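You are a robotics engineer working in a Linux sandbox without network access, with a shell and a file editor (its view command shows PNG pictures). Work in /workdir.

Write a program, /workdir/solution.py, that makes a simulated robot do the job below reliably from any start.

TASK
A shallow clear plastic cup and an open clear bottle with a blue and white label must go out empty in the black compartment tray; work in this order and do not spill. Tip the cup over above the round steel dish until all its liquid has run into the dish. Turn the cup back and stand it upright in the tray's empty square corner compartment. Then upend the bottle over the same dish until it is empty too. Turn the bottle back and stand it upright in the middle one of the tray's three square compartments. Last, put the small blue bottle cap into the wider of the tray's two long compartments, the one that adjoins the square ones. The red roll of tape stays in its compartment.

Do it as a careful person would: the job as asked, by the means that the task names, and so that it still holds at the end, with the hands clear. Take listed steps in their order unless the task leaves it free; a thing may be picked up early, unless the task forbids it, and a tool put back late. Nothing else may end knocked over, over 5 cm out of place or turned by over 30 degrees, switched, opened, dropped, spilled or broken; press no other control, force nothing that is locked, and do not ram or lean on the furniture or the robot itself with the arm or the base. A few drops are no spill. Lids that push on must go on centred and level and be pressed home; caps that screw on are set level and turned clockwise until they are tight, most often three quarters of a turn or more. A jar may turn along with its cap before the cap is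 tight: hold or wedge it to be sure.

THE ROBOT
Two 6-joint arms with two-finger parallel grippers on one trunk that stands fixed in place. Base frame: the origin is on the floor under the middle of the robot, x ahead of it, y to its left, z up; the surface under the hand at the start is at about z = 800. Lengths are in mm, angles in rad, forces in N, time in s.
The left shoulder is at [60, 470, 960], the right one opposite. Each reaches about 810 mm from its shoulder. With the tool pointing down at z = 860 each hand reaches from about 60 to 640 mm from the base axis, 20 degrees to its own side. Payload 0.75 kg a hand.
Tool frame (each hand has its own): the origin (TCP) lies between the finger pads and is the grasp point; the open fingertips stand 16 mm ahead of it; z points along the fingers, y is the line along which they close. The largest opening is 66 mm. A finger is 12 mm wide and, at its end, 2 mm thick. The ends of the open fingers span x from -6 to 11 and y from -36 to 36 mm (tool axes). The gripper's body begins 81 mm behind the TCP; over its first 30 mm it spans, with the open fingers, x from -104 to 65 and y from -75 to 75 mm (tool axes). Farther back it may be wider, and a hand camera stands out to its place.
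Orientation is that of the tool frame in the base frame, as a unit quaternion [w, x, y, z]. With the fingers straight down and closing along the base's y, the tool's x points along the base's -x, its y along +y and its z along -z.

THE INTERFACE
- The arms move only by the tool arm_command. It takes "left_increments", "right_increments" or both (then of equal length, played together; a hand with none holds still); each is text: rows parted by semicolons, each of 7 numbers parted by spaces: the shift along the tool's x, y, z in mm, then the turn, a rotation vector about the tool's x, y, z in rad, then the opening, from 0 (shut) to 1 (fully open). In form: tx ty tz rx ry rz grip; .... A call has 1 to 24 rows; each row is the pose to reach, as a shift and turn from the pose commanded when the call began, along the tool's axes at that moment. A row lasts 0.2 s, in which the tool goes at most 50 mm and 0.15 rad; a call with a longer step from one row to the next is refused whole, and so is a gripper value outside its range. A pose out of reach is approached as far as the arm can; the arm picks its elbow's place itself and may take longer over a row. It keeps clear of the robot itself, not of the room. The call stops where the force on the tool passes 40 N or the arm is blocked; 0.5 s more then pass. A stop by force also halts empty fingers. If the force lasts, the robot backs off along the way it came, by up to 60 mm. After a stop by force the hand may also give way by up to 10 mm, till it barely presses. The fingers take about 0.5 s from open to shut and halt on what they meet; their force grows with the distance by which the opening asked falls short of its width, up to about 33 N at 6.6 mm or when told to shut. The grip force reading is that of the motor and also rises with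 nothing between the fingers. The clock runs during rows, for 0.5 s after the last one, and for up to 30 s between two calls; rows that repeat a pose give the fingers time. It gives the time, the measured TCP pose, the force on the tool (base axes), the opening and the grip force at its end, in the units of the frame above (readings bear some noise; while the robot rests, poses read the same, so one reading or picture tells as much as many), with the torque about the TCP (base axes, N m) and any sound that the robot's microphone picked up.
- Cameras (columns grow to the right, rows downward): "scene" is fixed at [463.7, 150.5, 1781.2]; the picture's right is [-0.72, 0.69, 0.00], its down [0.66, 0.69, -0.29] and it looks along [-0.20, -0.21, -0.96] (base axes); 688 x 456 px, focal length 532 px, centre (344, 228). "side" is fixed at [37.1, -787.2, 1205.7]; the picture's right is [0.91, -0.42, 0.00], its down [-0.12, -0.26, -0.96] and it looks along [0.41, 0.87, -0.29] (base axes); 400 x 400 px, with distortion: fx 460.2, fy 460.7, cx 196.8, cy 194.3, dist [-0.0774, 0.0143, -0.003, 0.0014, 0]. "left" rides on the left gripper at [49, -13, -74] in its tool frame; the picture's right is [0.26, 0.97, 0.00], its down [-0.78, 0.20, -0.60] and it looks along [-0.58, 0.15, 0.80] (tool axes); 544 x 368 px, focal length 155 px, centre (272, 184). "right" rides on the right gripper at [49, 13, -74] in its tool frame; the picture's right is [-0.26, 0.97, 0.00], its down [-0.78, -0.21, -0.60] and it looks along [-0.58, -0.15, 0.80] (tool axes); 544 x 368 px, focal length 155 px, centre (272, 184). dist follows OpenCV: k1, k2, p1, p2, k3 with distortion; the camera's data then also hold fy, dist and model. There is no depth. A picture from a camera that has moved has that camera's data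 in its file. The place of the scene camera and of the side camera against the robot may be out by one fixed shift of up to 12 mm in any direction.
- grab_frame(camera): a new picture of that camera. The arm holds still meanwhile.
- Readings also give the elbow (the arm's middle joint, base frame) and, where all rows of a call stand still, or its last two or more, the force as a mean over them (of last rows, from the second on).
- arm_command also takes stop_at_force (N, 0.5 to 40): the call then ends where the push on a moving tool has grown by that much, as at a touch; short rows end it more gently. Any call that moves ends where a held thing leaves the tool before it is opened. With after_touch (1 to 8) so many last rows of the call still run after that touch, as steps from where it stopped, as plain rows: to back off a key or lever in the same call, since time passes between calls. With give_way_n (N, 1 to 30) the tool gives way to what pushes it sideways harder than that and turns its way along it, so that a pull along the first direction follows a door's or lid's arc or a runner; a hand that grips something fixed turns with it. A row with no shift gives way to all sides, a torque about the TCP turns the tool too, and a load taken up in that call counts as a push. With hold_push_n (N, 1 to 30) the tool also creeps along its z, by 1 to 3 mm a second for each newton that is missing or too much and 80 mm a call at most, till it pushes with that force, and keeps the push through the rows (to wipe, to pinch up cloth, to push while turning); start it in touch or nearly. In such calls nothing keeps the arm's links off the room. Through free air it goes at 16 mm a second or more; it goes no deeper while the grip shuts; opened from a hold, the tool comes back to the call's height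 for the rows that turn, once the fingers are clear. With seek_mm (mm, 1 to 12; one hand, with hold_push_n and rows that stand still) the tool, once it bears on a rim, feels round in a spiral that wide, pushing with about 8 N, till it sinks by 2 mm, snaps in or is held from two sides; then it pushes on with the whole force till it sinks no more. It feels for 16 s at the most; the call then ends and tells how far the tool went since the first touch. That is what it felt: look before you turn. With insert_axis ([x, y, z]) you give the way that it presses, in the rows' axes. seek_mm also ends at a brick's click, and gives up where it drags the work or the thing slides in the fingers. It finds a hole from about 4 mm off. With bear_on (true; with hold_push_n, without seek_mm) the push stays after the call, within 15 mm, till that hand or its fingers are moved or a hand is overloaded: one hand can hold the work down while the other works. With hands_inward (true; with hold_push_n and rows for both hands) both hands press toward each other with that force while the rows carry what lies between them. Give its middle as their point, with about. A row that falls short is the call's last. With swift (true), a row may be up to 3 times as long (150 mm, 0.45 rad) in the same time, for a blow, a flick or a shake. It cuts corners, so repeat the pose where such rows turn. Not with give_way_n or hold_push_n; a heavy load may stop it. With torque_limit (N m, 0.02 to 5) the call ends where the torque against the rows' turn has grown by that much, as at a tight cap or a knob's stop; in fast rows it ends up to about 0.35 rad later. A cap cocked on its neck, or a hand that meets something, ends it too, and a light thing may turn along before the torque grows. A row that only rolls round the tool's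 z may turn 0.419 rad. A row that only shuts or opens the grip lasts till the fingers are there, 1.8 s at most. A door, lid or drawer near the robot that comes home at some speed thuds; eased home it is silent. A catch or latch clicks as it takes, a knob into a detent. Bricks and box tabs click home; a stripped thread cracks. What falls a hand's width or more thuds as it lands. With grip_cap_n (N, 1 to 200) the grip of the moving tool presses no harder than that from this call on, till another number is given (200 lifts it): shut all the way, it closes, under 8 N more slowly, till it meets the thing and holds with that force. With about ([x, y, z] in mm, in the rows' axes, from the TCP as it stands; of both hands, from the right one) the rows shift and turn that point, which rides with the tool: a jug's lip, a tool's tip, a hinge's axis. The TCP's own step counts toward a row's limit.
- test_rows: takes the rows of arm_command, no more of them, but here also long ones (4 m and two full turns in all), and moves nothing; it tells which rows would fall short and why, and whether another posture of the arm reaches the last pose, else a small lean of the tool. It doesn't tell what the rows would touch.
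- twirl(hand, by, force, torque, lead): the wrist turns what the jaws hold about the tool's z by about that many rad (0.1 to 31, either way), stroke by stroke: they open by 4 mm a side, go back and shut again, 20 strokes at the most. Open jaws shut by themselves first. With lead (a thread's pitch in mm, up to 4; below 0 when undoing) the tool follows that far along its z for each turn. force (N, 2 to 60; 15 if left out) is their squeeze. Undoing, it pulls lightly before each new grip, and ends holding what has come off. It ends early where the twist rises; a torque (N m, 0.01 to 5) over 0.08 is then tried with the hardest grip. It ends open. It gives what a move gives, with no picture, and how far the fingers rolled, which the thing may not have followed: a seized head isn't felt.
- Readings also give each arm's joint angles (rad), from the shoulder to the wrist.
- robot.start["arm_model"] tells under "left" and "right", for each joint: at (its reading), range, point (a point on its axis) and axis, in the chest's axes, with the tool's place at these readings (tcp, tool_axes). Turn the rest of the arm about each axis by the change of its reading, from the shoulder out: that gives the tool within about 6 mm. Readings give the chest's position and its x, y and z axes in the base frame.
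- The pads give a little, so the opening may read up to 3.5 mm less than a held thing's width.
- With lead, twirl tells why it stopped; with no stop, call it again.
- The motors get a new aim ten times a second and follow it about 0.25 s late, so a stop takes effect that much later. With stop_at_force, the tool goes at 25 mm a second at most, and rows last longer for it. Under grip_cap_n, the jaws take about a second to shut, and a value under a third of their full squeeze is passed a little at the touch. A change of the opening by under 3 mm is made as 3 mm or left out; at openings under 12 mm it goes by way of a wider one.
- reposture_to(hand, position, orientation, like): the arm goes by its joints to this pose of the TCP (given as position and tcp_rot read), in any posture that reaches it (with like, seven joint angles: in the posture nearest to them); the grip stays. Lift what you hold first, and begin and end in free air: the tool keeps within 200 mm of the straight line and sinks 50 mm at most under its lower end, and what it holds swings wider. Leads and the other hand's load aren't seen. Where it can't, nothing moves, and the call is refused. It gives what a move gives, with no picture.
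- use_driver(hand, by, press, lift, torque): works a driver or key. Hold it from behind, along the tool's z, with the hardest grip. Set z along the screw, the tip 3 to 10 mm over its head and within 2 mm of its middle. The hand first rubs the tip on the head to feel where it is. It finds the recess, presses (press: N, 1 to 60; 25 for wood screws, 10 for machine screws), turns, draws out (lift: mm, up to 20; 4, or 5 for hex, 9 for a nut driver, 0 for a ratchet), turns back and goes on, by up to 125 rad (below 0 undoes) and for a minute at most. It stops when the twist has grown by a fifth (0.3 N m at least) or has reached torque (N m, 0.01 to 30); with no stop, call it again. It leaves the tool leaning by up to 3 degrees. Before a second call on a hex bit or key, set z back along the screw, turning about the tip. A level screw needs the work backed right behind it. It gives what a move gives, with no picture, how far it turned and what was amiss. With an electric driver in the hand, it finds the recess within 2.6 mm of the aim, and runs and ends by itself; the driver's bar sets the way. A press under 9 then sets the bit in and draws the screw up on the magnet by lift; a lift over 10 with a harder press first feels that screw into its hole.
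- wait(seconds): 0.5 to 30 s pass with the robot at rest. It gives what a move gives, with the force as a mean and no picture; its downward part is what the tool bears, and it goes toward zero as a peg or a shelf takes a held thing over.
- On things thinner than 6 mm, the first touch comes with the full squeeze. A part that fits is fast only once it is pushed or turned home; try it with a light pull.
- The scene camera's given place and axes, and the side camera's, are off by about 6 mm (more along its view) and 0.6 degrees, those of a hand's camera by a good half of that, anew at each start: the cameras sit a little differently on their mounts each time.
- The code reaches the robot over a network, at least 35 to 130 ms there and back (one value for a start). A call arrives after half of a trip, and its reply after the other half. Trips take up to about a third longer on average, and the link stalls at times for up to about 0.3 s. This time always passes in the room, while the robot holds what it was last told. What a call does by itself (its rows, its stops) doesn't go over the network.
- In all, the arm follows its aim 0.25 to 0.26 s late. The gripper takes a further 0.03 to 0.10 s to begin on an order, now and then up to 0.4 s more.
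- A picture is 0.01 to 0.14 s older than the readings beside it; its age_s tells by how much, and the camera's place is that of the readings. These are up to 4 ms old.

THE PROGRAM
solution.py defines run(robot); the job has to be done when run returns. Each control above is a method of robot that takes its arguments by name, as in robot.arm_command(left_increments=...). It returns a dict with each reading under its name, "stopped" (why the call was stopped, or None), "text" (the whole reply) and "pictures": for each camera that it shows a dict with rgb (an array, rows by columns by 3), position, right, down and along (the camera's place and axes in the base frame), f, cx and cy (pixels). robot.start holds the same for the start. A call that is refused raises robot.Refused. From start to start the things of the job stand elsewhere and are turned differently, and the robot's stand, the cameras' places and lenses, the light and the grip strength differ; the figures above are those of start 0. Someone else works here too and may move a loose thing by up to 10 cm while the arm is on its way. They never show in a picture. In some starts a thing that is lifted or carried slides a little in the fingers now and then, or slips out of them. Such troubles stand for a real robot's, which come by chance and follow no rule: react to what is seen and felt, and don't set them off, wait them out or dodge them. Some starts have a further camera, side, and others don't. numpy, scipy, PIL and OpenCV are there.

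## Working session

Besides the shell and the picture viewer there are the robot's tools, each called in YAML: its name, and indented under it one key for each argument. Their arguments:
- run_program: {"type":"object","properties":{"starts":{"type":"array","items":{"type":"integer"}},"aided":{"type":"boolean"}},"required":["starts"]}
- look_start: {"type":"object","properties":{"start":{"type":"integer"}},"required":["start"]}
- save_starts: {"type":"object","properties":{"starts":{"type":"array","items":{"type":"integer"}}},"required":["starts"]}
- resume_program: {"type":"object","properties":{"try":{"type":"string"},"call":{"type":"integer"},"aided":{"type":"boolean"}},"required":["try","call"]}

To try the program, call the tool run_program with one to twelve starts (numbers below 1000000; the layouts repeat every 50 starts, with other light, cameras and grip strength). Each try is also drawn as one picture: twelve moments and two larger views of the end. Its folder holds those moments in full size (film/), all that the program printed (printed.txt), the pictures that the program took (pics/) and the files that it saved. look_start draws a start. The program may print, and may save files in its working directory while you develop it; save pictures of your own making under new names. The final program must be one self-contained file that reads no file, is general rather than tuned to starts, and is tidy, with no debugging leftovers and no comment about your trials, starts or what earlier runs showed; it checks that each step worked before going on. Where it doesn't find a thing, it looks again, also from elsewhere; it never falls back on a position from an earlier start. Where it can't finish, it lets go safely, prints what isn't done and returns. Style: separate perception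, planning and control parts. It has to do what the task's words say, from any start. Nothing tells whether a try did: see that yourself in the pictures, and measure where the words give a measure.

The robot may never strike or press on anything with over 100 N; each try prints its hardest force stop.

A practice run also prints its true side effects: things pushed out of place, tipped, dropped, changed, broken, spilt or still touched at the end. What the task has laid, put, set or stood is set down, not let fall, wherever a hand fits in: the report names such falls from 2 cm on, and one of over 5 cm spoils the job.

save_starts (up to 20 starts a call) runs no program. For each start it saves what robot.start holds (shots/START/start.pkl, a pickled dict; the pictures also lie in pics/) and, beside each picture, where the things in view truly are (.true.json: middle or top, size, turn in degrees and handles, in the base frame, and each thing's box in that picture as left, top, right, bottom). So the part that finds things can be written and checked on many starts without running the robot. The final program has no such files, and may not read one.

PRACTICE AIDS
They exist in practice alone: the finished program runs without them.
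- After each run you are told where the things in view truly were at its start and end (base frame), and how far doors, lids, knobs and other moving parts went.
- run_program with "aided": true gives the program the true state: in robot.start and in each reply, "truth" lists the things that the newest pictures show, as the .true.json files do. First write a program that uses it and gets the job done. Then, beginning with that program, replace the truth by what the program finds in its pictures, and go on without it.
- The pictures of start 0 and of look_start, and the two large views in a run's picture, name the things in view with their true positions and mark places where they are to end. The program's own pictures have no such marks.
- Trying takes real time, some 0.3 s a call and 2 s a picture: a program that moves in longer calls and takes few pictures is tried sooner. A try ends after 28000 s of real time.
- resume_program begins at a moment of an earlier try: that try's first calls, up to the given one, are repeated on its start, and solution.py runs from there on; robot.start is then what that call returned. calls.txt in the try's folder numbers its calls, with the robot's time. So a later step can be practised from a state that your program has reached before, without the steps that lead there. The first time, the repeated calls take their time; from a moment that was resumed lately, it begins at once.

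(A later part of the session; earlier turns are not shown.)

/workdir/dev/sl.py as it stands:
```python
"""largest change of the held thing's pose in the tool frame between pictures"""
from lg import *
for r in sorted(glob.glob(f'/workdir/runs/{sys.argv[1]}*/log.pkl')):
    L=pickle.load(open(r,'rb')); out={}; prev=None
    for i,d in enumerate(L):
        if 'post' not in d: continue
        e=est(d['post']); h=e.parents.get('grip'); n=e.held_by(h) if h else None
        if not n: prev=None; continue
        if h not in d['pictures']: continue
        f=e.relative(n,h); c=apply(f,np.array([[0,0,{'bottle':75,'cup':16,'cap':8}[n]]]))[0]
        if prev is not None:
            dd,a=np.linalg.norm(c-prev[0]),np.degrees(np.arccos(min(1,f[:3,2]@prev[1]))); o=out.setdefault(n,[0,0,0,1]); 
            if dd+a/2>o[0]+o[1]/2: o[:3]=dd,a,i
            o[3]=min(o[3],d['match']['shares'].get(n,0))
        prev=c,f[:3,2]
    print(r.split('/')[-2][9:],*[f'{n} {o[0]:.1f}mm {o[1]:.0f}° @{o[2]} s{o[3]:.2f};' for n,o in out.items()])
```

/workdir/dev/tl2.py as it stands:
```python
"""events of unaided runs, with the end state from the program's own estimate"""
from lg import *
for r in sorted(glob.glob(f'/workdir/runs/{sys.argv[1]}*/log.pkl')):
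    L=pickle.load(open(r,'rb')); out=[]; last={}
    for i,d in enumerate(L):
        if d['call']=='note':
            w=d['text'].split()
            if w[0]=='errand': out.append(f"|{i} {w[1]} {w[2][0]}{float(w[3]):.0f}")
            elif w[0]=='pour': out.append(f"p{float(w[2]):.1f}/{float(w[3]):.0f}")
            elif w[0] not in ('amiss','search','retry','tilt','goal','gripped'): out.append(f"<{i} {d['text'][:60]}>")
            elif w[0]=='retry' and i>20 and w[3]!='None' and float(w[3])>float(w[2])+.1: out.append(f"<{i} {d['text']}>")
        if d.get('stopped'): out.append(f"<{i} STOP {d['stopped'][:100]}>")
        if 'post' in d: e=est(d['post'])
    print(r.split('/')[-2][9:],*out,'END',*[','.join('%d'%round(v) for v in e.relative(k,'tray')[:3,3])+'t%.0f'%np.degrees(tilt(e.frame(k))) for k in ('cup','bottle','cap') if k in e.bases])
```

```bash
cd /workdir; ls; ls dev src; wc -l src/*.py dev/wrap.py; cat dev/build.sh; cd dev; export OMP_NUM_THREADS=1 OPENBLAS_NUM_THREADS=1; python tl2.py 012; python sl.py 012
```

```text
dev
pics
runs
shots
solution.py
src
start0
dev:
a1.py
a10.py
a11.py
a12.py
a13.py
a2.py
a3.py
a4.py
a5.py
a6.py
a7.py
a8.py
a9.py
build.sh
c1.py
c2.py
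c3.py
cal0.pkl
cal1.pkl
calib.py
calib2.py
crop.py
d0.txt
d1.py
d1.txt
d2.py
e1.py
e10.py
e11.py
e12.py
e13.py
e2.py
e3.py
e4.py
e5.py
e6.py
e7.py
e8.py
e9.py
ed.py
fit0.py
k1.py
lg.py
lib0.py
m1.png
m2.png
m3.png
mont.py
o5.pkl
off.py
pics.py
pl1.py
pl2.py
poses1.pkl
poses2.pkl
rp.py
sh.py
sl.py
tab.py
tl.py
tl2.py
wrap.py
zm.py

src:
p1_kin.py
p2_shapes.py
p3_percept.py
p4_find.py
p5_eyes.py
p6_plan.py
p7_control.py
p8_job.py
  227 src/p1_kin.py
  179 src/p2_shapes.py
  310 src/p3_percept.py
   88 src/p4_find.py
  127 src/p5_eyes.py
  384 src/p6_plan.py
  112 src/p7_control.py
  339 src/p8_job.py
   36 dev/wrap.py
 1802 total
#!/bin/bash
cd /workdir; cat src/p[0-9]*.py > solution.py; [ "$1" = final ] || cat dev/wrap.py >> solution.py; python -c "import solution" && wc -l solution.py
124 |14 cup l60 p0.9/115 |69 cup r90 |88 bottle l23 p2.9/138 |143 cap l90 |180 cap r67 END -38,75,4t1 -37,0,3t2 20,-59,4t0
125 |14 cup l60 p0.6/115 |71 cup r90 |92 bottle l23 p2.9/138 |146 cap r60 END -39,74,4t1 -39,0,3t1 18,-48,4t0
126 |14 cup l53 p0.7/115 |72 cup r90 |96 bottle r23 p3.0/151 |161 cap r74 END -38,75,7t1 -38,2,3t1 20,-71,4t0
127 |14 cup l60 p0.7/115 |68 cup r90 |92 bottle l23 p2.9/138 |151 cap l74 |186 cap r60 END -38,76,6t1 -37,-2,2t1 18,-59,4t0
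128 |14 cup l60 p3.0/115 |72 cup r90 |91 bottle r23 p2.9/139 |147 cap r74 END -40,74,5t2 -35,1,4t1 25,72,4t0
129 |14 cup l53 p0.9/115 |68 cup r90 |87 bottle l23 p2.9/138 |141 cap l74 |176 cap r60 END -37,75,6t1 -35,0,2t0 23,-60,4t0
130 |14 cup l53 p0.7/115 |69 cup r90 |89 bottle r23 <97 retry bottle 0.32 0.51> p2.9/138 |145 cap r60 END -38,73,9t4 -34,1,2t1 21,-49,4t0
131 |14 cup l60 p0.7/115 |64 cup r90 |83 bottle r23 p3.0/150 |137 cap l74 |175 cap r67 END -40,74,5t2 -35,5,2t1 19,-60,4t0
132 |14 cup l60 p0.7/115 |71 cup r90 |89 bottle l23 p2.9/138 |141 cap r60 END -38,75,6t0 -39,-1,2t1 18,-61,4t0
133 |14 cup l53 p1.9/115 |71 cup r90 |93 bottle l23 p2.9/139 |149 cap l82 |191 cap r67 END -40,74,4t2 -41,-2,3t2 21,-59,4t0
124 cup 0.8mm 2° @41 s0.75; bottle 4.1mm 3° @132 s0.59; cap 1.6mm 5° @213 s0.77;
125 cup 0.5mm 1° @43 s0.84; bottle 0.7mm 1° @111 s0.59; cap 1.5mm 2° @162 s0.77;
126 cup 0.8mm 1° @44 s0.84; bottle 1.1mm 1° @115 s0.52; cap 0.8mm 1° @183 s0.67;
127 cup 2.1mm 4° @41 s0.86; bottle 2.1mm 1° @128 s0.62; cap 3.1mm 0° @211 s0.64;
128 cup 0.4mm 1° @46 s0.87; bottle 1.5mm 1° @112 s0.63; cap 2.0mm 6° @179 s0.57;
129 cup 0.6mm 4° @42 s0.87; bottle 1.3mm 2° @116 s0.57; cap 2.3mm 4° @203 s0.70;
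130 cup 0.6mm 1° @43 s0.80; bottle 0.7mm 1° @116 s0.57; cap 0.9mm 2° @162 s0.67;
131 cup 0.8mm 2° @47 s0.83; bottle 2.2mm 1° @117 s0.75; cap 1.6mm 2° @200 s0.75;
132 cup 0.7mm 1° @44 s0.85; bottle 1.2mm 1° @115 s0.63; cap 1.6mm 3° @162 s0.76;
133 cup 0.7mm 4° @50 s0.81; bottle 1.6mm 0° @117 s0.73; cap 2.3mm 1° @223 s0.62;
```

```bash
cd /workdir; cat src/p8_job.py
```

```text
# ======================================================================================
# The job
# ======================================================================================

ORDER = ("cup", "bottle", "cap")
ATTEMPTS = 10
GRIP_WIDTHS = {"cup": (1.0, 9.0), "bottle": (44.0, 58.0), "cap": (19.0, 31.0)}
MOST_SLIDES = {"cup": 5.0, "bottle": 8.0, "cap": 5.0}


class Job:
    def __init__(self, robot):
        self.eyes = Eyes(robot)
        self.estimate = self.eyes.estimate
        self.arms = {hand: Arm(robot, self.estimate, hand) for hand in HANDS}
        self.arm, self.grip = None, None    # the working arm and its grip
        self.origin = None                  # where it took what it holds: the thing's pose, and its joint angles
        self.way_out = None                 # while its fingers are among things, the way to draw them out
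        self.spots = np.zeros((0, 3))       # bare places on the bench
        self.failures = []                  # hands and grips with which something went wrong
        self.troubled, self.seated, self.done = False, False, set()

    def obstacles(self, arm):
        return Obstacles(self.estimate, arm.hand, self.arms[other_hand(arm.hand)].joints)

    def held(self, name):
        """The pose of the held thing in the tool frame."""
        return self.estimate.relative(name, self.arm.hand)

    def tips(self, arm):
        name = self.estimate.held_by(arm.hand)
        return tip_balls(max(arm.gap, arm.width), name, self.held(name) if name else None)

    def holds(self, name):
        low, high = GRIP_WIDTHS[name]
        return self.arm.gap == 0 and low < self.arm.width < high

    def has_slid(self, name):
        """Whether the held thing has slid so far that it had better be taken anew."""
        now, taken = inverse(self.held(name)), inverse(self.grip.thing)
        slid = now[2, 3] - taken[2, 3] > MOST_SLIDES[name] or apart(now, taken)[1] > 0.25
        return slid and len(self.failures) < 4

    def check_hold(self, name):
        if not self.holds(name):
            raise Trouble("the %s isn't in the fingers" % name)

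    def travel(self, arm, joints):
        """Go through free air to a posture, with any held thing upright."""
        name = self.estimate.held_by(arm.hand)
        axis = self.held(name)[:3, 2] if name else None
        path = plan_transit(self.obstacles(arm), arm.joints, joints, self.tips(arm), axis)
        self.way_out = None
        arm.follow(path[1:], 0.7 if name in self.eyes.full else 1.0)
        if name:
            self.check_hold(name)

    def unseen(self, names, twice=False):
        """Those of the things that neither the hand's camera nor the one above shows where they should be."""
        missing = set(names) - self.eyes.look(self.arm.hand, names)
        if missing or twice:
            missing -= self.eyes.look("scene", missing)
        return missing

    def confirm(self, *names, twice=False):
        """Make sure that these things are where they are thought to be, if need be from a step back."""
        arm, joints = self.arm, self.arm.joints
        missing = self.unseen(names, twice)
        if not missing:
            return
        note("aside", *missing)
        if self.way_out is None:
            self.travel(arm, aside_posture(self.obstacles(arm), joints, self.tips(arm)))
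        else:
            arm.go(shifted(arm.tool, 35 * self.way_out), tolerance=5)
        missing = self.unseen(missing)
        if missing:
            self.eyes.lost |= {name for name in missing if self.estimate.stands(name)}
            raise Trouble("the %s isn't where it was" % " and the ".join(missing))
        if self.way_out is None:
            self.travel(arm, joints)

    def survey(self, needed):
        """Find all things from above, and the needed ones from elsewhere if that fails."""
        picture = self.eyes.picture("scene")
        missing = set(needed) - self.eyes.fit(picture, THINGS, search=True)
        self.spots = bare_spots(self.estimate, picture)
        for arm in self.arms.values():
            if missing and not self.estimate.held_by(arm.hand):
                note("lookout", arm.hand, *missing)
                self.eyes.look(arm.hand)
                for posture in LOOKOUTS:
                    if missing:
                        self.travel(arm, posture)
                        missing -= self.eyes.look(arm.hand, missing, search=True)
                self.travel(arm, PARK)
        if missing:
            raise Trouble("the %s isn't to be seen" % " and the ".join(missing))

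    def approach(self, name, hand, grip):
        """Bring a hand to a thing, and correct its aim at each station."""
        estimate, arm = self.estimate, self.arms[hand]
        self.arm, self.grip = arm, grip
        note("errand", name, hand, np.degrees(np.arcsin(-grip.thing[2, 2])))
        self.eyes.look(hand)
        plan = plan_pick(self.obstacles(arm), name, estimate.frame(name)[:3, 3], grip)
        if np.isinf(plan.cost):
            raise Trouble("the %s hand can't get at the %s" % (hand, name))
        axes = (plan.tool[-1] @ grip.thing)[:3, :3]

        def aim(station):
            return pose(estimate.frame(name)[:3, 3] + axes @ station, axes) @ inverse(grip.thing)

        self.travel(arm, plan.joints[0])
        self.confirm(name)
        arm.jaws(grip.gap)
        self.way_out = axes @ unit(grip.approach[1])
        for station in grip.approach[1:]:
            arm.go(aim(station))
            self.confirm(name)
        arm.go(aim(grip.approach[-1]))

    def pick(self, name):
        eyes = self.eyes
        hand, grip = choose_grip(self.estimate, name, eyes.tape_end, name in eyes.full, self.spots, self.failures)
        self.approach(name, hand, grip)
        arm = self.arm
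        arm.jaws(0)
        note("gripped", name, arm.width)
        self.check_hold(name)
        foot = self.estimate.frame(name)[:3, 3]
        eyes.take(name, hand, grip.thing)
        eyes.look(hand, [name])
        self.origin, self.way_out = (pose(foot, self.estimate.frame(name)[:3, :3]), arm.joints), Z
        arm.go(shifted(arm.tool, 30 * Z), tolerance=5)
        self.check_hold(name)
        self.confirm(name)

    def pour(self, name):
        """Empty the held thing into the dish. False if that can't be done as it is held."""
        estimate, arm = self.estimate, self.arm
        for _ in range(4):
            thing, dish = self.held(name), estimate.frame("dish")[:3, 3]
            plan = plan_pour(self.obstacles(arm), name, dish, thing)
            if np.isinf(plan.cost) or self.has_slid(name):
                return False
            self.travel(arm, plan.joints[0])
            self.confirm(name, "dish", twice=True)
            slide, twist = apart(thing, self.held(name))
            if slide < 4 and twist < 0.08 and np.linalg.norm(dish - estimate.frame("dish")[:3, 3]) < 4:
                break
        else:
            raise Trouble("the %s can't be lined up with the dish" % name)
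        tilts = tilt(plan.tool @ thing)
        first = max(np.argmax(tilts > POURS[name].runs_from), 1)
        speeds = np.where((tilts > POURS[name].runs_from) & (tilts < POURS[name].runs_to), POUR_SPEEDS[name], 0.8)
        note("pour", name, plan.cost, np.degrees(tilts[-1]))
        try:
            arm.follow(plan.joints[:first], 0.8)
            arm.follow(plan.joints[first:], speeds[first:])
            arm.rest(3)
            self.eyes.look(arm.hand, [name])
            note("tilt", np.degrees(tilt(estimate.frame(name))))
            if self.holds(name) and tilt(estimate.frame(name)) > FULL_TILTS[name].min() - 0.15:
                self.eyes.full.discard(name)
        finally:
            arm.follow(plan.joints[np.abs(plan.joints - arm.joints).sum(1).argmin()::-1], 0.8)
        self.check_hold(name)
        if name in self.eyes.full:
            raise Trouble("the %s wasn't tipped far enough" % name)
        self.confirm(name)
        return True

    def place(self, name, base, goals):
        """Set the held thing down on the tray or the bench, at one of goals(thing). False if none can be reached."""
        estimate, arm, watched = self.estimate, self.arm, {name, base} - {"bench"}
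        for _ in range(3):
            thing, before = self.held(name), estimate.frame(base)
            plan = plan_place(self.obstacles(arm), name, *goals(thing), thing)
            if np.isinf(plan.cost):
                return False
            goal = inverse(before) @ plan.tool[-1] @ thing
            self.travel(arm, plan.joints[0])
            self.confirm(*watched, twice=True)
            if np.all(np.less(apart(thing, self.held(name)), (4, 0.12))):
                break

        def aim(up):
            return shifted(estimate.frame(base) @ goal, up * Z) @ inverse(self.held(name))

        note("goal", name, goal[:3, 3])
        self.way_out = Z
        for height in (42, 22):
            arm.go(aim(max(height - goal[2, 3], 7)))
            self.check_hold(name)
            self.confirm(*watched, twice=height > 30)
        arm.go(aim(0), touching=name == "bottle" or goal[2, 3] < 7)
        snap(arm.hand)
        self.release(name)
        return True

    def seat_cup(self):
        """The cup is a tight fit and may catch on the tray's walls: press it lightly onto the floor."""
        self.approach("cup", *choose_press(self.estimate, self.failures))
        arm = self.arm
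        depth = 12 + self.estimate.relative("cup", "tray")[2, 3] - TRAY_FLOOR + 6
        arm.go(shifted(arm.tool, -depth * Z), touching=True)
        snap(arm.hand)
        self.seated = True
        self.eyes.set_down("cup", 2)
        self.withdraw()

    def put_back(self, name):
        """Set the held thing down where it was taken from."""
        arm, (frame, joints) = self.arm, self.origin
        tool = frame @ inverse(self.held(name))
        self.failures.append((arm.hand, self.grip.name))
        if apart(arm.tool, tool)[0] > 35:
            self.travel(arm, reach(arm.hand, shifted(tool, 30 * Z), joints))
        self.way_out = Z
        arm.go(tool, touching=True)
        self.release(name)

    def release(self, name):
        self.way_out = self.estimate.frame(name)[:3, :3] @ unit(self.grip.approach[1])
        self.eyes.set_down(name, 3)
        self.arm.jaws(RELEASE_GAPS[name])
        self.withdraw()

    def withdraw(self):
        """Back the empty hand out the way it came, and park it."""
        arm = self.arm
        if self.way_out is not None:
            arm.go(shifted(arm.tool, 65 * self.way_out), tolerance=8)
            self.eyes.look(arm.hand)
        self.travel(arm, PARK)
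        arm.jaws(FULL_GAP)
        self.arm = None

    def recover(self):
        """After a trouble, get the working arm out of the way, with whatever it still holds."""
        estimate, arm = self.estimate, self.arm
        name = estimate.held_by(arm.hand)
        self.failures.append((arm.hand, self.grip.name))
        arm.rest()
        if name and not self.holds(name):
            self.eyes.set_down(name, 15)
        self.eyes.look("scene", THINGS, search=True)
        if estimate.held_by(arm.hand):
            arm.go(shifted(arm.tool, 40 * Z), tolerance=8)
            self.travel(arm, waiting_posture(arm.hand, self.held(name)))
        else:
            if arm.gap == 0:
                arm.jaws(self.grip.gap)
            self.way_out = Z if self.way_out is None else self.way_out
            self.withdraw()

    def deliver(self, name):
        """Empty the held thing and set it in the tray, or else set it where it can be taken anew."""
        estimate, tape_end = self.estimate, self.eyes.tape_end
        if name not in self.eyes.full or self.pour(name):
            if self.place(name, "tray", lambda thing: tray_goals(name, estimate.frame("tray"), tape_end, thing)):
                return
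        if not self.has_slid(name):
            goals = bench_goals(stopovers(estimate, name, tape_end, self.spots))
            if self.place(name, "bench", lambda thing: goals):
                return
        note("putback", name)
        self.put_back(name)

    def attempt(self, name):
        """Carry on with a thing from wherever it is now. True once it is seen in its place."""
        estimate, eyes = self.estimate, self.eyes
        full, held = name in eyes.full, estimate.parents.get(name) == "grip"
        self.survey(["tray"] + ["dish"] * full + [name] * (not held))
        if not held:
            if in_compartment(name, estimate.relative(name, "tray"), eyes.tape_end) and not full:
                if name != "cup" or self.seated:
                    return True
                self.seat_cup()
                return False
            self.pick(name)
            if self.has_slid(name):
                note("slid", name)
                self.put_back(name)
                return False
        self.deliver(name)
        return False

    def put_away(self, name):
        self.done.discard(name)
        self.failures.clear()
        for _ in range(ATTEMPTS):
            try:
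                if self.troubled and self.arm:
                    self.recover()
                self.troubled = False
                if self.attempt(name):
                    self.done.add(name)
                    return True
            except Trouble as trouble:
                print("%s: %s" % (name, trouble))
                note("TROUBLE", trouble)
                self.troubled = True
        return False

    def give_up(self):
        """Set down what is still held, and get the hand clear."""
        for _ in range(3):
            try:
                if self.arm:
                    self.recover()
                if self.arm:
                    self.put_back(self.estimate.held_by(self.arm.hand))
            except Trouble as trouble:
                print(trouble)

    def run(self):
        for hand in HANDS[::-1]:
            self.arms[hand].reposture(PARK)
        # The second round finds each thing in its place, or mends what a later step has upset.
        if not all(self.put_away(name) for name in 2 * ORDER):
            self.give_up()

    def report(self):
        left = ["empty the " + name for name in ORDER if name in self.eyes.full]
        left += ["put the %s in its compartment" % name for name in ORDER if name not in self.done]
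        print("Not done: %s." % "; ".join(left) if left else "Done.")


def run(robot):
    job = Job(robot)
    try:
        job.run()
    except Trouble as trouble:
        print(trouble)
    job.report()
```

```bash
cd /workdir; cat src/p1_kin.py src/p2_shapes.py
```

```text
"""Empty a cup and a bottle into the steel dish, stand both in the parts tray, and add the cap.

Parts: geometry and kinematics, perception, planning, control, the job.
Lengths are in mm, angles in rad. Poses are 4 x 4 matrices; most functions also take stacks of them.
"""
import copy
import itertools
from collections import namedtuple

import cv2
import numpy as np
from scipy.spatial.transform import Rotation

# ======================================================================================
# Geometry and kinematics
# ======================================================================================

X, Y, Z = np.eye(3)


class Trouble(Exception):
    """A step didn't work, or can't be planned."""


def unit(v):
    return v / np.maximum(np.linalg.norm(v, axis=-1, keepdims=True), 1e-9)


def turn(vector):
    """Rotation matrices of rotation vectors."""
    v = np.asarray(vector, float)
    angle = np.linalg.norm(v, axis=-1)[..., None, None]
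    x, y, z = np.moveaxis(unit(v), -1, 0)
    cross = np.stack([0 * x, -z, y, z, 0 * x, -x, -y, x, 0 * x], -1).reshape(v.shape[:-1] + (3, 3))
    return np.eye(3) + np.sin(angle) * cross + (1 - np.cos(angle)) * cross @ cross


def about(axis, angle):
    return turn(np.asarray(angle, float)[..., None] * axis)


def turn_vector(rotation):
    return Rotation.from_matrix(rotation).as_rotvec()


def pose(position=(0, 0, 0), rotation=np.eye(3)):
    position = np.asarray(position, float)
    result = np.zeros(np.broadcast_shapes(position.shape[:-1], rotation.shape[:-2]) + (4, 4))
    result[..., :3, :3], result[..., :3, 3], result[..., 3, 3] = rotation, position, 1
    return result


def inverse(frame):
    rotation = np.swapaxes(frame[..., :3, :3], -1, -2)
    return pose(-(rotation @ frame[..., :3, 3:])[..., 0], rotation)


def nudge(six):
    """The pose of a shift and a rotation vector."""
    return pose(six[..., :3], turn(six[..., 3:]))


def apply(frame, points):
    """Points (n x 3) of a frame in its parent's axes."""
    return points @ np.swapaxes(frame[..., :3, :3], -1, -2) + frame[..., None, :3, 3]


def shifted(frame, shift):
    return pose(frame[..., :3, 3] + shift, frame[..., :3, :3])


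def blend(a, b, shares):
    """Poses on the straight way from a to b."""
    shares = np.asarray(shares, float)[:, None]
    swing = turn_vector(b[:3, :3] @ a[:3, :3].T)
    return pose(a[:3, 3] + shares * (b[:3, 3] - a[:3, 3]), turn(shares * swing) @ a[:3, :3])


def apart(a, b):
    """Distance and angle between poses."""
    trace = np.sum(a[..., :3, :3] * b[..., :3, :3], axis=(-1, -2))
    return (np.linalg.norm(a[..., :3, 3] - b[..., :3, 3], axis=-1),
            np.arccos(np.clip((trace - 1) / 2, -1, 1)))


def flat(angle):
    """Level unit vectors at these headings."""
    angle = np.asarray(angle, float)
    return np.stack([np.cos(angle), np.sin(angle), 0 * angle], -1)


def tilt(frame):
    return np.arccos(np.clip(frame[..., 2, 2], -1, 1))


HANDS = ("left", "right")
SHOULDER = {"left": np.array([60.0, 470, 960]), "right": np.array([60.0, -470, 960])}
MIRROR = {"left": -1, "right": 1}
UPPER_ARM, FOREARM, WRIST_TO_TCP = np.array([60.0, 0, 300]), 300.0, 199.7
LEVEL_TOOL = np.array([[0.0, 0, 1], [0, 1, 0], [-1, 0, 0]])
FULL_GAP = 66.0
BENCH_Z = 800.0
# The elbow stays bent: on a stretched arm the joints' friction reads as a force that stops the move.
JOINT_LOW = np.array([-0.9, -1.6, 0.8, -2.9, -1.72, -2.92])
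JOINT_HIGH = np.array([1.9, 1.15, 2.85, 2.9, 2.08, 2.92])


def other_hand(hand):
    return HANDS[1 - HANDS.index(hand)]


def tool_axes(heading, pitch, roll=0.0):
    """Tool orientation: fingers along the heading, dipped by pitch; with no roll the camera is underneath."""
    return about(Z, heading) @ about(Y, pitch) @ about(X, roll) @ LEVEL_TOOL


def heading_to(hand, point):
    way = np.asarray(point)[..., :2] - SHOULDER[hand][:2]
    return np.arctan2(way[..., 1], way[..., 0])


def arm_frames(hand, joints):
    """Frames of the upper arm, the forearm and the tool."""
    q, side = np.moveaxis(np.asarray(joints, float), -1, 0), MIRROR[hand]
    upper = about(Z, side * q[0]) @ about(Y, q[1])
    fore = upper @ about(Y, q[2] - np.pi / 2)
    wrist = fore @ about(X, side * q[3]) @ about(Y, q[4]) @ about(X, side * q[5])
    elbow = SHOULDER[hand] + upper @ UPPER_ARM
    tcp = elbow + FOREARM * fore[..., 0] + WRIST_TO_TCP * wrist[..., 0]
    return pose(SHOULDER[hand], upper), pose(elbow, fore), pose(tcp, wrist @ LEVEL_TOOL)


def forward(hand, joints):
    return arm_frames(hand, joints)[2]


def solve(hand, tool, near=np.zeros(6)):
    """Joint angles of tool poses, with the wrist posture nearest to `near`; NaN out of reach."""
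    side, upper, offset = MIRROR[hand], np.linalg.norm(UPPER_ARM), np.arctan2(UPPER_ARM[0], UPPER_ARM[2])
    way = tool[..., :3, 3] - WRIST_TO_TCP * tool[..., :3, 2] - SHOULDER[hand]
    heading, out = np.arctan2(way[..., 1], way[..., 0]), np.hypot(way[..., 0], way[..., 1])
    cosine = (out ** 2 + way[..., 2] ** 2 - upper ** 2 - FOREARM ** 2) / (2 * upper * FOREARM)
    bend = np.arccos(np.where(np.abs(cosine) <= 1, cosine, np.nan))
    lean = np.arctan2(out, way[..., 2]) - np.arctan2(FOREARM * np.sin(bend), upper + FOREARM * np.cos(bend))
    fore = about(Z, heading) @ about(Y, lean + bend - np.pi / 2)
    m = np.swapaxes(fore, -1, -2) @ tool[..., :3, :3] @ LEVEL_TOOL.T
    postures = [np.stack([side * heading, lean - offset, bend + offset,
                          side * np.arctan2(flip * m[..., 1, 0], -flip * m[..., 2, 0]),
                          flip * np.arccos(np.clip(m[..., 0, 0], -1, 1)),
                          side * np.arctan2(flip * m[..., 0, 1], flip * m[..., 0, 2])], -1) for flip in (1, -1)]
    first, second = (np.abs(q - near)[..., 3] + np.abs(q - near)[..., 4] for q in postures)
    return np.where((first <= second)[..., None], *postures)


def reach(hand, tool, joints):
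    """Joint angles for a tool pose near that of `joints`. Where the wrist is straight, the heading gives way."""
    weights, seed = np.array([1, 1, 1, 150, 150, 40]), joints
    for _ in range(6):
        frames = forward(hand, joints + np.r_[np.zeros((1, 6)), 1e-4 * np.eye(6)])
        misses = weights * np.c_[tool[:3, 3] - frames[:, :3, 3],
                                 turn_vector(tool[:3, :3] @ np.swapaxes(frames[:, :3, :3], 1, 2))]
        slopes = (misses[0] - misses[1:]) / 1e-4
        joints = joints + np.linalg.solve(slopes @ slopes.T + 25 * np.eye(6), slopes @ misses[0] + 25 * (seed - joints))
    return joints


def straight_path(hand, joints, tool):
    """Joint angles along the straight way of the tool to a pose."""
    begin, path = forward(hand, joints), [joints]
    distance, angle = apart(begin, tool)
    for step in blend(begin, tool, np.linspace(0, 1, 2 + int(distance / 15 + angle / 0.15))[1:]):
        path.append(reach(hand, step, path[-1]))


def in_range(joints, slack=0.0):
    return np.all((joints >= JOINT_LOW - slack) & (joints <= JOINT_HIGH + slack), axis=-1)


def joint_loads(hand, joints):
    """Torques (N m) that the arm's own weight puts on its joints."""
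    def heights(q):
        upper, fore, tool = arm_frames(hand, q)
        return (0.8 * apply(upper, 0.7 * UPPER_ARM[None]) + 0.73 * apply(fore, 0.6 * FOREARM * X[None])
                + 0.72 * apply(tool, np.array([[-15.0, 0, -110]])))[..., 0, 2]
    return -9.81e-3 * (heights(joints + 1e-4 * np.eye(6)) - heights(joints)) / 1e-4


def balls_along(start, end, radius, count):
    return np.c_[np.linspace(start, end, count), np.broadcast_to(radius, count)]


# The robot's shape as balls (x, y, z, radius) in the frames of its links.
UPPER_ARM_BALLS = np.r_[balls_along((0, 0, 0), (0, 0, 290), 42, 7), [[60, 0, 300, 50]]]
FOREARM_BALLS = balls_along((40, 0, 0), (300, 0, 0), 38, 8)
GRIPPER_BALLS = np.concatenate([
    balls_along((0, 0, -190), (0, 0, -125), 42, 3),
    *(balls_along((x, -58, -93), (x, 58, -93), 19, 6) for x in (-18, 10)),
    balls_along((-45, 0, -110), (-60, 0, -115), 20, 2),
    *(balls_along((x, -9, z), (x, 9, z), 19, 2) for x, z in ((-76, -108), (-94, -121))),
    [[53, 13, -79, 15], [53, -13, -79, 15], [36, 0, -88, 15]]])
FINGER_BALLS = np.array([[4, 1, 12, 5], [2, 4, 2, 7], [0, 8, -10, 10], [-1, 12, -25, 14],
                         [-2, 17, -43, 19], [-4, 18, -63, 21]], float)


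def finger_points(gap):
    """Points along the edges of the fingers' ends."""
    tip = np.array([[x, y, 17.0] for x in (-3, 9.5) for y in (0, 3)])
    root = np.array([[x, y, -25.0] for x in (-17, 18) for y in (0, 29)])
    points = np.linspace(tip, root, 22).reshape(-1, 3) + gap / 2 * Y
    return np.r_[points, points * [1, -1, 1]]


def moved_balls(frame, balls):
    centres = apply(frame, balls[:, :3])
    return np.concatenate([centres, np.broadcast_to(balls[:, 3:], centres.shape[:-1] + (1,))], -1)


def finger_balls(gap):
    return np.concatenate([(FINGER_BALLS + [0, gap / 2, 0, 0]) * [1, side, 1, 1] for side in (1, -1)])


def arm_balls(hand, joints):
    """Balls of the arm and the gripper's body, without the fingers."""
    links = zip(arm_frames(hand, joints), (UPPER_ARM_BALLS, FOREARM_BALLS, GRIPPER_BALLS))
    return np.concatenate([moved_balls(frame, balls) for frame, balls in links], -2)


# ======================================================================================
# Perception: the things' shapes and the edges that they show
# ======================================================================================

# Each thing's frame lies in the middle of its foot, z up. Profiles are (radius, height) pairs.
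CUP = np.array([[30.5, 0], [36.5, 26], [40.2, 31.8]])
CUP_POOL = np.array([31.4, 9.5])
BOTTLE = np.array([[27.3, 3], [27.3, 97], [11.3, 129], [10.5, 148]])
BOTTLE_RING = np.array([12.4, 131])
BOTTLE_BAND = np.array([77.6, 89])
BOTTLE_POOL = np.array([26.8, 14])
DISH = np.array([[37.5, 0], [44.8, 33.3]])
DISH_FLOOR = np.array([33.8, 6])
CAP = np.array([[13.8, 0.5], [13.2, 14.5]])
TAPE = np.array([[31.6, 0], [31.6, 19.5]])
TAPE_HOLE = np.array([20.0])
# The tray's y runs along its long side, its x from the square compartments to the long ones.
TRAY = np.array([84.6, 119.8, 16.6])          # half width, half length, corner radius
TRAY_WALL = np.array([[0.0, 32], [11, 0]])    # (inset, height)
TRAY_FLOOR, TRAY_TOP, SQUARES_X, SQUARE_PITCH, LONG_X = 4.0, 32.6, -38.0, 74.0, 21.0
# The compartments' openings (least and most x and y): three square ones, the wide and the narrow long one.
OPENINGS = np.array([[[-80, -115], [-1, -38]], [[-80, -35.5], [-1, 35.5]], [[-80, 38], [-1, 115]],
                     [[1, -115], [41, 115]], [[43.5, -115], [80, 115]]])
# Corners of a finger's outline in the tool frame, y from its pad: outer edge, tip, tip, inner edge.
FINGER = np.array([[17.2, 20.2, -25], [8.65, 0.65, 17.9], [-1.0, 0.2, 16.4], [-22.5, 6.0, -45]])

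LIGHT, BLUE, RED = range(3)
# A cue says how an edge looks: in which channel its inside differs from its outside, and by about how much.
# A ridge is a thin line. An edge with a ground counts only where its outside's brightness lies in that range.
Cue = namedtuple("Cue", "channel contrast ridge ground", defaults=(False, None))
DARK, STEEL, CLEAR, SHEEN, BRIGHT = (Cue(LIGHT, contrast) for contrast in (-0.3, -0.12, -0.06, 0.12, 0.45))
CAP_BLUE, BAND_BLUE, RING_BLUE = Cue(BLUE, 0.2), Cue(BLUE, 0.07), Cue(BLUE, 0.1, ridge=True)
TAPE_RED, CUP_TINT, LIQUID = Cue(RED, 0.2), Cue(BLUE, -0.025), Cue(RED, -0.035)
DARK_ON_LIT = DARK._replace(ground=(0.62, 9))
CAP_FOOT, CAP_BRIM = DARK._replace(ground=(0.4, 9)), Cue(BLUE, 0.12, ground=(0, 0.33))
# How the same edges look against other backgrounds than the bench.
ELSEWHERE = {CUP_TINT: SHEEN, CLEAR: SHEEN, STEEL: BRIGHT, CAP_BLUE: DARK, DARK: CAP_BLUE, CAP_FOOT: CAP_BLUE}

# Points of an edge, with the way along it and the way out of the thing.
Edge = namedtuple("Edge", "points along outward cue")


def part(edge, keep):
    return Edge(edge.points[keep], edge.along[keep], edge.outward[keep], edge.cue)


def ring(radius, height, cue, count=24):
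    outward = flat((np.arange(count) + 0.5) * 2 * np.pi / count)
    return Edge(radius * outward + height * Z, np.cross(Z, outward), outward, cue)


def silhouette(levels, eye):
    """Of the level outlines of a convex thing, the parts that lie outermost as seen from the eye."""
    ways = np.array([level.points for level in levels]) - eye
    out, down = np.sum(ways * levels[0].outward, -1), -ways[..., 2]
    outermost = np.arctan2(out, np.where(down[:, :1].sum() > 0, down, -down)).argmax(0)
    return [part(level, outermost == k) for k, level in enumerate(levels)]


def flanks(low, high, eye, cue, count):
    """The two side lines of a cone's silhouette."""
    slope, distance = (high[0] - low[0]) / (high[1] - low[1]), np.hypot(eye[0], eye[1])
    cosine = (low[0] + slope * (eye[2] - low[1])) / max(distance, 1e-6)
    edges = []
    for side in (1, -1) if abs(cosine) < 0.9 else ():
        outward = flat(np.arctan2(eye[1], eye[0]) + side * np.arccos(cosine))
        ends = [r * outward + z * Z for r, z in (low, high)]
        points = np.linspace(*ends, count + 2)[1:-1]
        edges.append(Edge(points, 0 * points + unit(ends[1] - ends[0]), 0 * points + outward, cue))
    return edges


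def tray_edges(eye):
    half_x, half_y, radius = TRAY
    corners = np.array([[1, 1, 0], [-1, 1, 0], [-1, -1, 0], [1, -1, 0]]) * [half_x - radius, half_y - radius, 0]
    centres, headings = [], []
    for k, count in enumerate((11, 16, 11, 16)):
        centres += [corners[k]] * 2 + list(np.linspace(corners[k], corners[(k + 1) % 4], count))
        headings += [k + 1 / 3, k + 2 / 3] + [k + 1] * count
    outward = flat(np.array(headings) * np.pi / 2)
    cue = DARK if np.linalg.norm(eye) > 600 else DARK_ON_LIT
    return silhouette([Edge(np.array(centres) + (radius - inset) * outward + z * Z, np.cross(Z, outward),
                            outward, cue) for inset, z in TRAY_WALL], eye)


def crossing(points, eye, height):
    """Where the lines of sight to these points pass this height."""
    shares = (height - points[:, 2:]) / np.maximum(eye[2] - points[:, 2:], 1e-3)
    return (points + shares * (eye - points))[:, :2]


def compartment(points, margin=0.0):
    """Which compartment lies under each point (tray frame); -1 for a wall, -2 beside the tray."""
    places = points[..., None, :2]
    within = np.all((places > OPENINGS[:, 0] + margin) & (places < OPENINGS[:, 1] - margin), -1)
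    return np.where(within.any(-1), within.argmax(-1), np.where(np.all(np.abs(points[..., :2]) < TRAY[:2], -1), -1, -2))


def behind_walls(points, eye):
    """Which points (tray frame) the tray's walls hide."""
    return (points[:, 2] < TRAY_TOP - 1) & (compartment(points) != compartment(crossing(points, eye, TRAY_TOP)))


def behind_round(profile, points, eye):
    """Which points a round thing hides (all in its frame)."""
    rays, lengths = unit(points - eye), np.linalg.norm(points - eye, axis=1, keepdims=True)
    depths = (rays @ (profile[[0, -1], 1].mean() * Z - eye))[:, None] + np.linspace(-60, 60, 49)
    x, y, z = np.moveaxis(eye + rays[:, None] * depths[..., None], -1, 0)
    inside = np.hypot(x, y) < np.interp(z, profile[:, 1], profile[:, 0], left=0, right=0)
    return np.any(inside & (depths > 0) & (depths < lengths), 1)


def tape_edges(eye):
    hole = ring(TAPE_HOLE[0], TAPE[1, 1], TAPE_RED, 12)
    edges = [silhouette([ring(*level, TAPE_RED, 16) for level in TAPE], eye)[1], hole._replace(outward=-hole.outward)]
    return [part(edge, np.abs(crossing(edge.points, eye, 30)).max(1) < 35) for edge in edges]


def dish_edges(eye):
    rim, floor = ring(*DISH[1], STEEL, 32), ring(*DISH_FLOOR, SHEEN, 24)
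    rim = silhouette([ring(*DISH[0], STEEL, 32), rim], eye)[1]
    floor = part(floor, np.linalg.norm(crossing(floor.points, eye, DISH[1, 1]), axis=1) < DISH[1, 0] - 4)
    return [rim, floor, *flanks(*DISH, eye, STEEL, 4)]


def cap_edges(eye):
    foot, top = silhouette([ring(*CAP[0], CAP_FOOT, 24), ring(*CAP[1], CAP_BLUE, 24)], eye)
    brim = Edge(foot.outward * CAP[1, 0] + CAP[1, 1] * Z, foot.along, foot.outward, CAP_BRIM)
    return [foot, top, brim] if eye[2] > CAP[1, 1] + 20 else [foot, top]


def cup_edges(eye):
    foot, rim = (ring(*level, CUP_TINT, 48) for level in CUP[::2])
    outline = silhouette([foot, rim], eye)
    return [outline[0], rim if eye[2] > CUP[2, 1] + 25 else outline[1], *flanks(CUP[0], CUP[1], eye, CUP_TINT, 4)]


def pool_edges(radius):
    return lambda eye: [ring(radius[0], 0, LIQUID, 24)] if eye[2] > 0.3 * np.hypot(eye[0], eye[1]) else []


def bottle_edges(eye):
    low, high = (ring(BOTTLE[0, 0], z, BAND_BLUE, 12) for z in BOTTLE_BAND)
    shoulder = silhouette([ring(*level, CLEAR, 16) for level in BOTTLE[:3]], eye)[1]
    edges = [ring(*BOTTLE_RING, RING_BLUE, 32), *flanks(BOTTLE[0], BOTTLE[1], eye, CLEAR, 14)]
    if eye[2] > BOTTLE[-1, 1]:
        edges.append(shoulder)
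    if abs(eye[2] - BOTTLE_BAND[0]) < 2 * np.hypot(eye[0], eye[1]):
        edges += [low._replace(outward=0 * low.points - Z), high._replace(outward=0 * low.points + Z)]
    return edges


def finger_corners(gap):
    return [(FINGER + gap / 2 * Y) * [1, side, 1] for side in (1, -1)]


def finger_edges(gap):
    edges = []
    for side, corners in zip((1, -1), finger_corners(gap)):
        for k, shares, outward in ((0, np.linspace(0.45, 0.95, 7), X), (1, np.array([0.35, 0.65]), -side * Y),
                                   (2, np.linspace(0.06, 0.85, 9), -side * Y)):
            points = corners[k] + shares[:, None] * (corners[k + 1] - corners[k])
            edges.append(Edge(points, 0 * points + unit(corners[k + 1] - corners[k]), 0 * points + outward, DARK))
    return edges


EDGES = {"tray": tray_edges, "tape": tape_edges, "dish": dish_edges, "cap": cap_edges, "cup": cup_edges,
         "bottle": bottle_edges, "cup pool": pool_edges(CUP_POOL), "bottle pool": pool_edges(BOTTLE_POOL)}
POOLS = {"cup": CUP_POOL, "bottle": BOTTLE_POOL}
PART_OF = {"tape": "tray", "cup pool": "cup", "bottle pool": "bottle"}

# The profiles of the things that hide or blur what lies behind them. The black tray shows well through the cup.
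SCREENS = {"dish": np.array([[39, 0], [46.5, 33], [46, 37]]), "bottle": BOTTLE[:3] + [1, 0], "cup": CUP + [1, 0]}
SHOWS_THROUGH = {("tray", "cup"), ("tape", "cup")}
# Colours that a thing has to show: (radius, height) of a ring on or round it, channel, least and most value.
TONES = {"cap": [((7, 15), BLUE, 0.15, 1.5), ((7, 15), RED, -1, -0.08), ((24, 12), BLUE, -0.3, 0.1)],
         "dish": [((38, 26), LIGHT, 0.25, 1.0), ((38, 26), RED, -0.08, 0.08), ((38, 26), BLUE, -0.08, 0.1),
                  ((15, 26), LIGHT, 0.3, 2.5)]}
```

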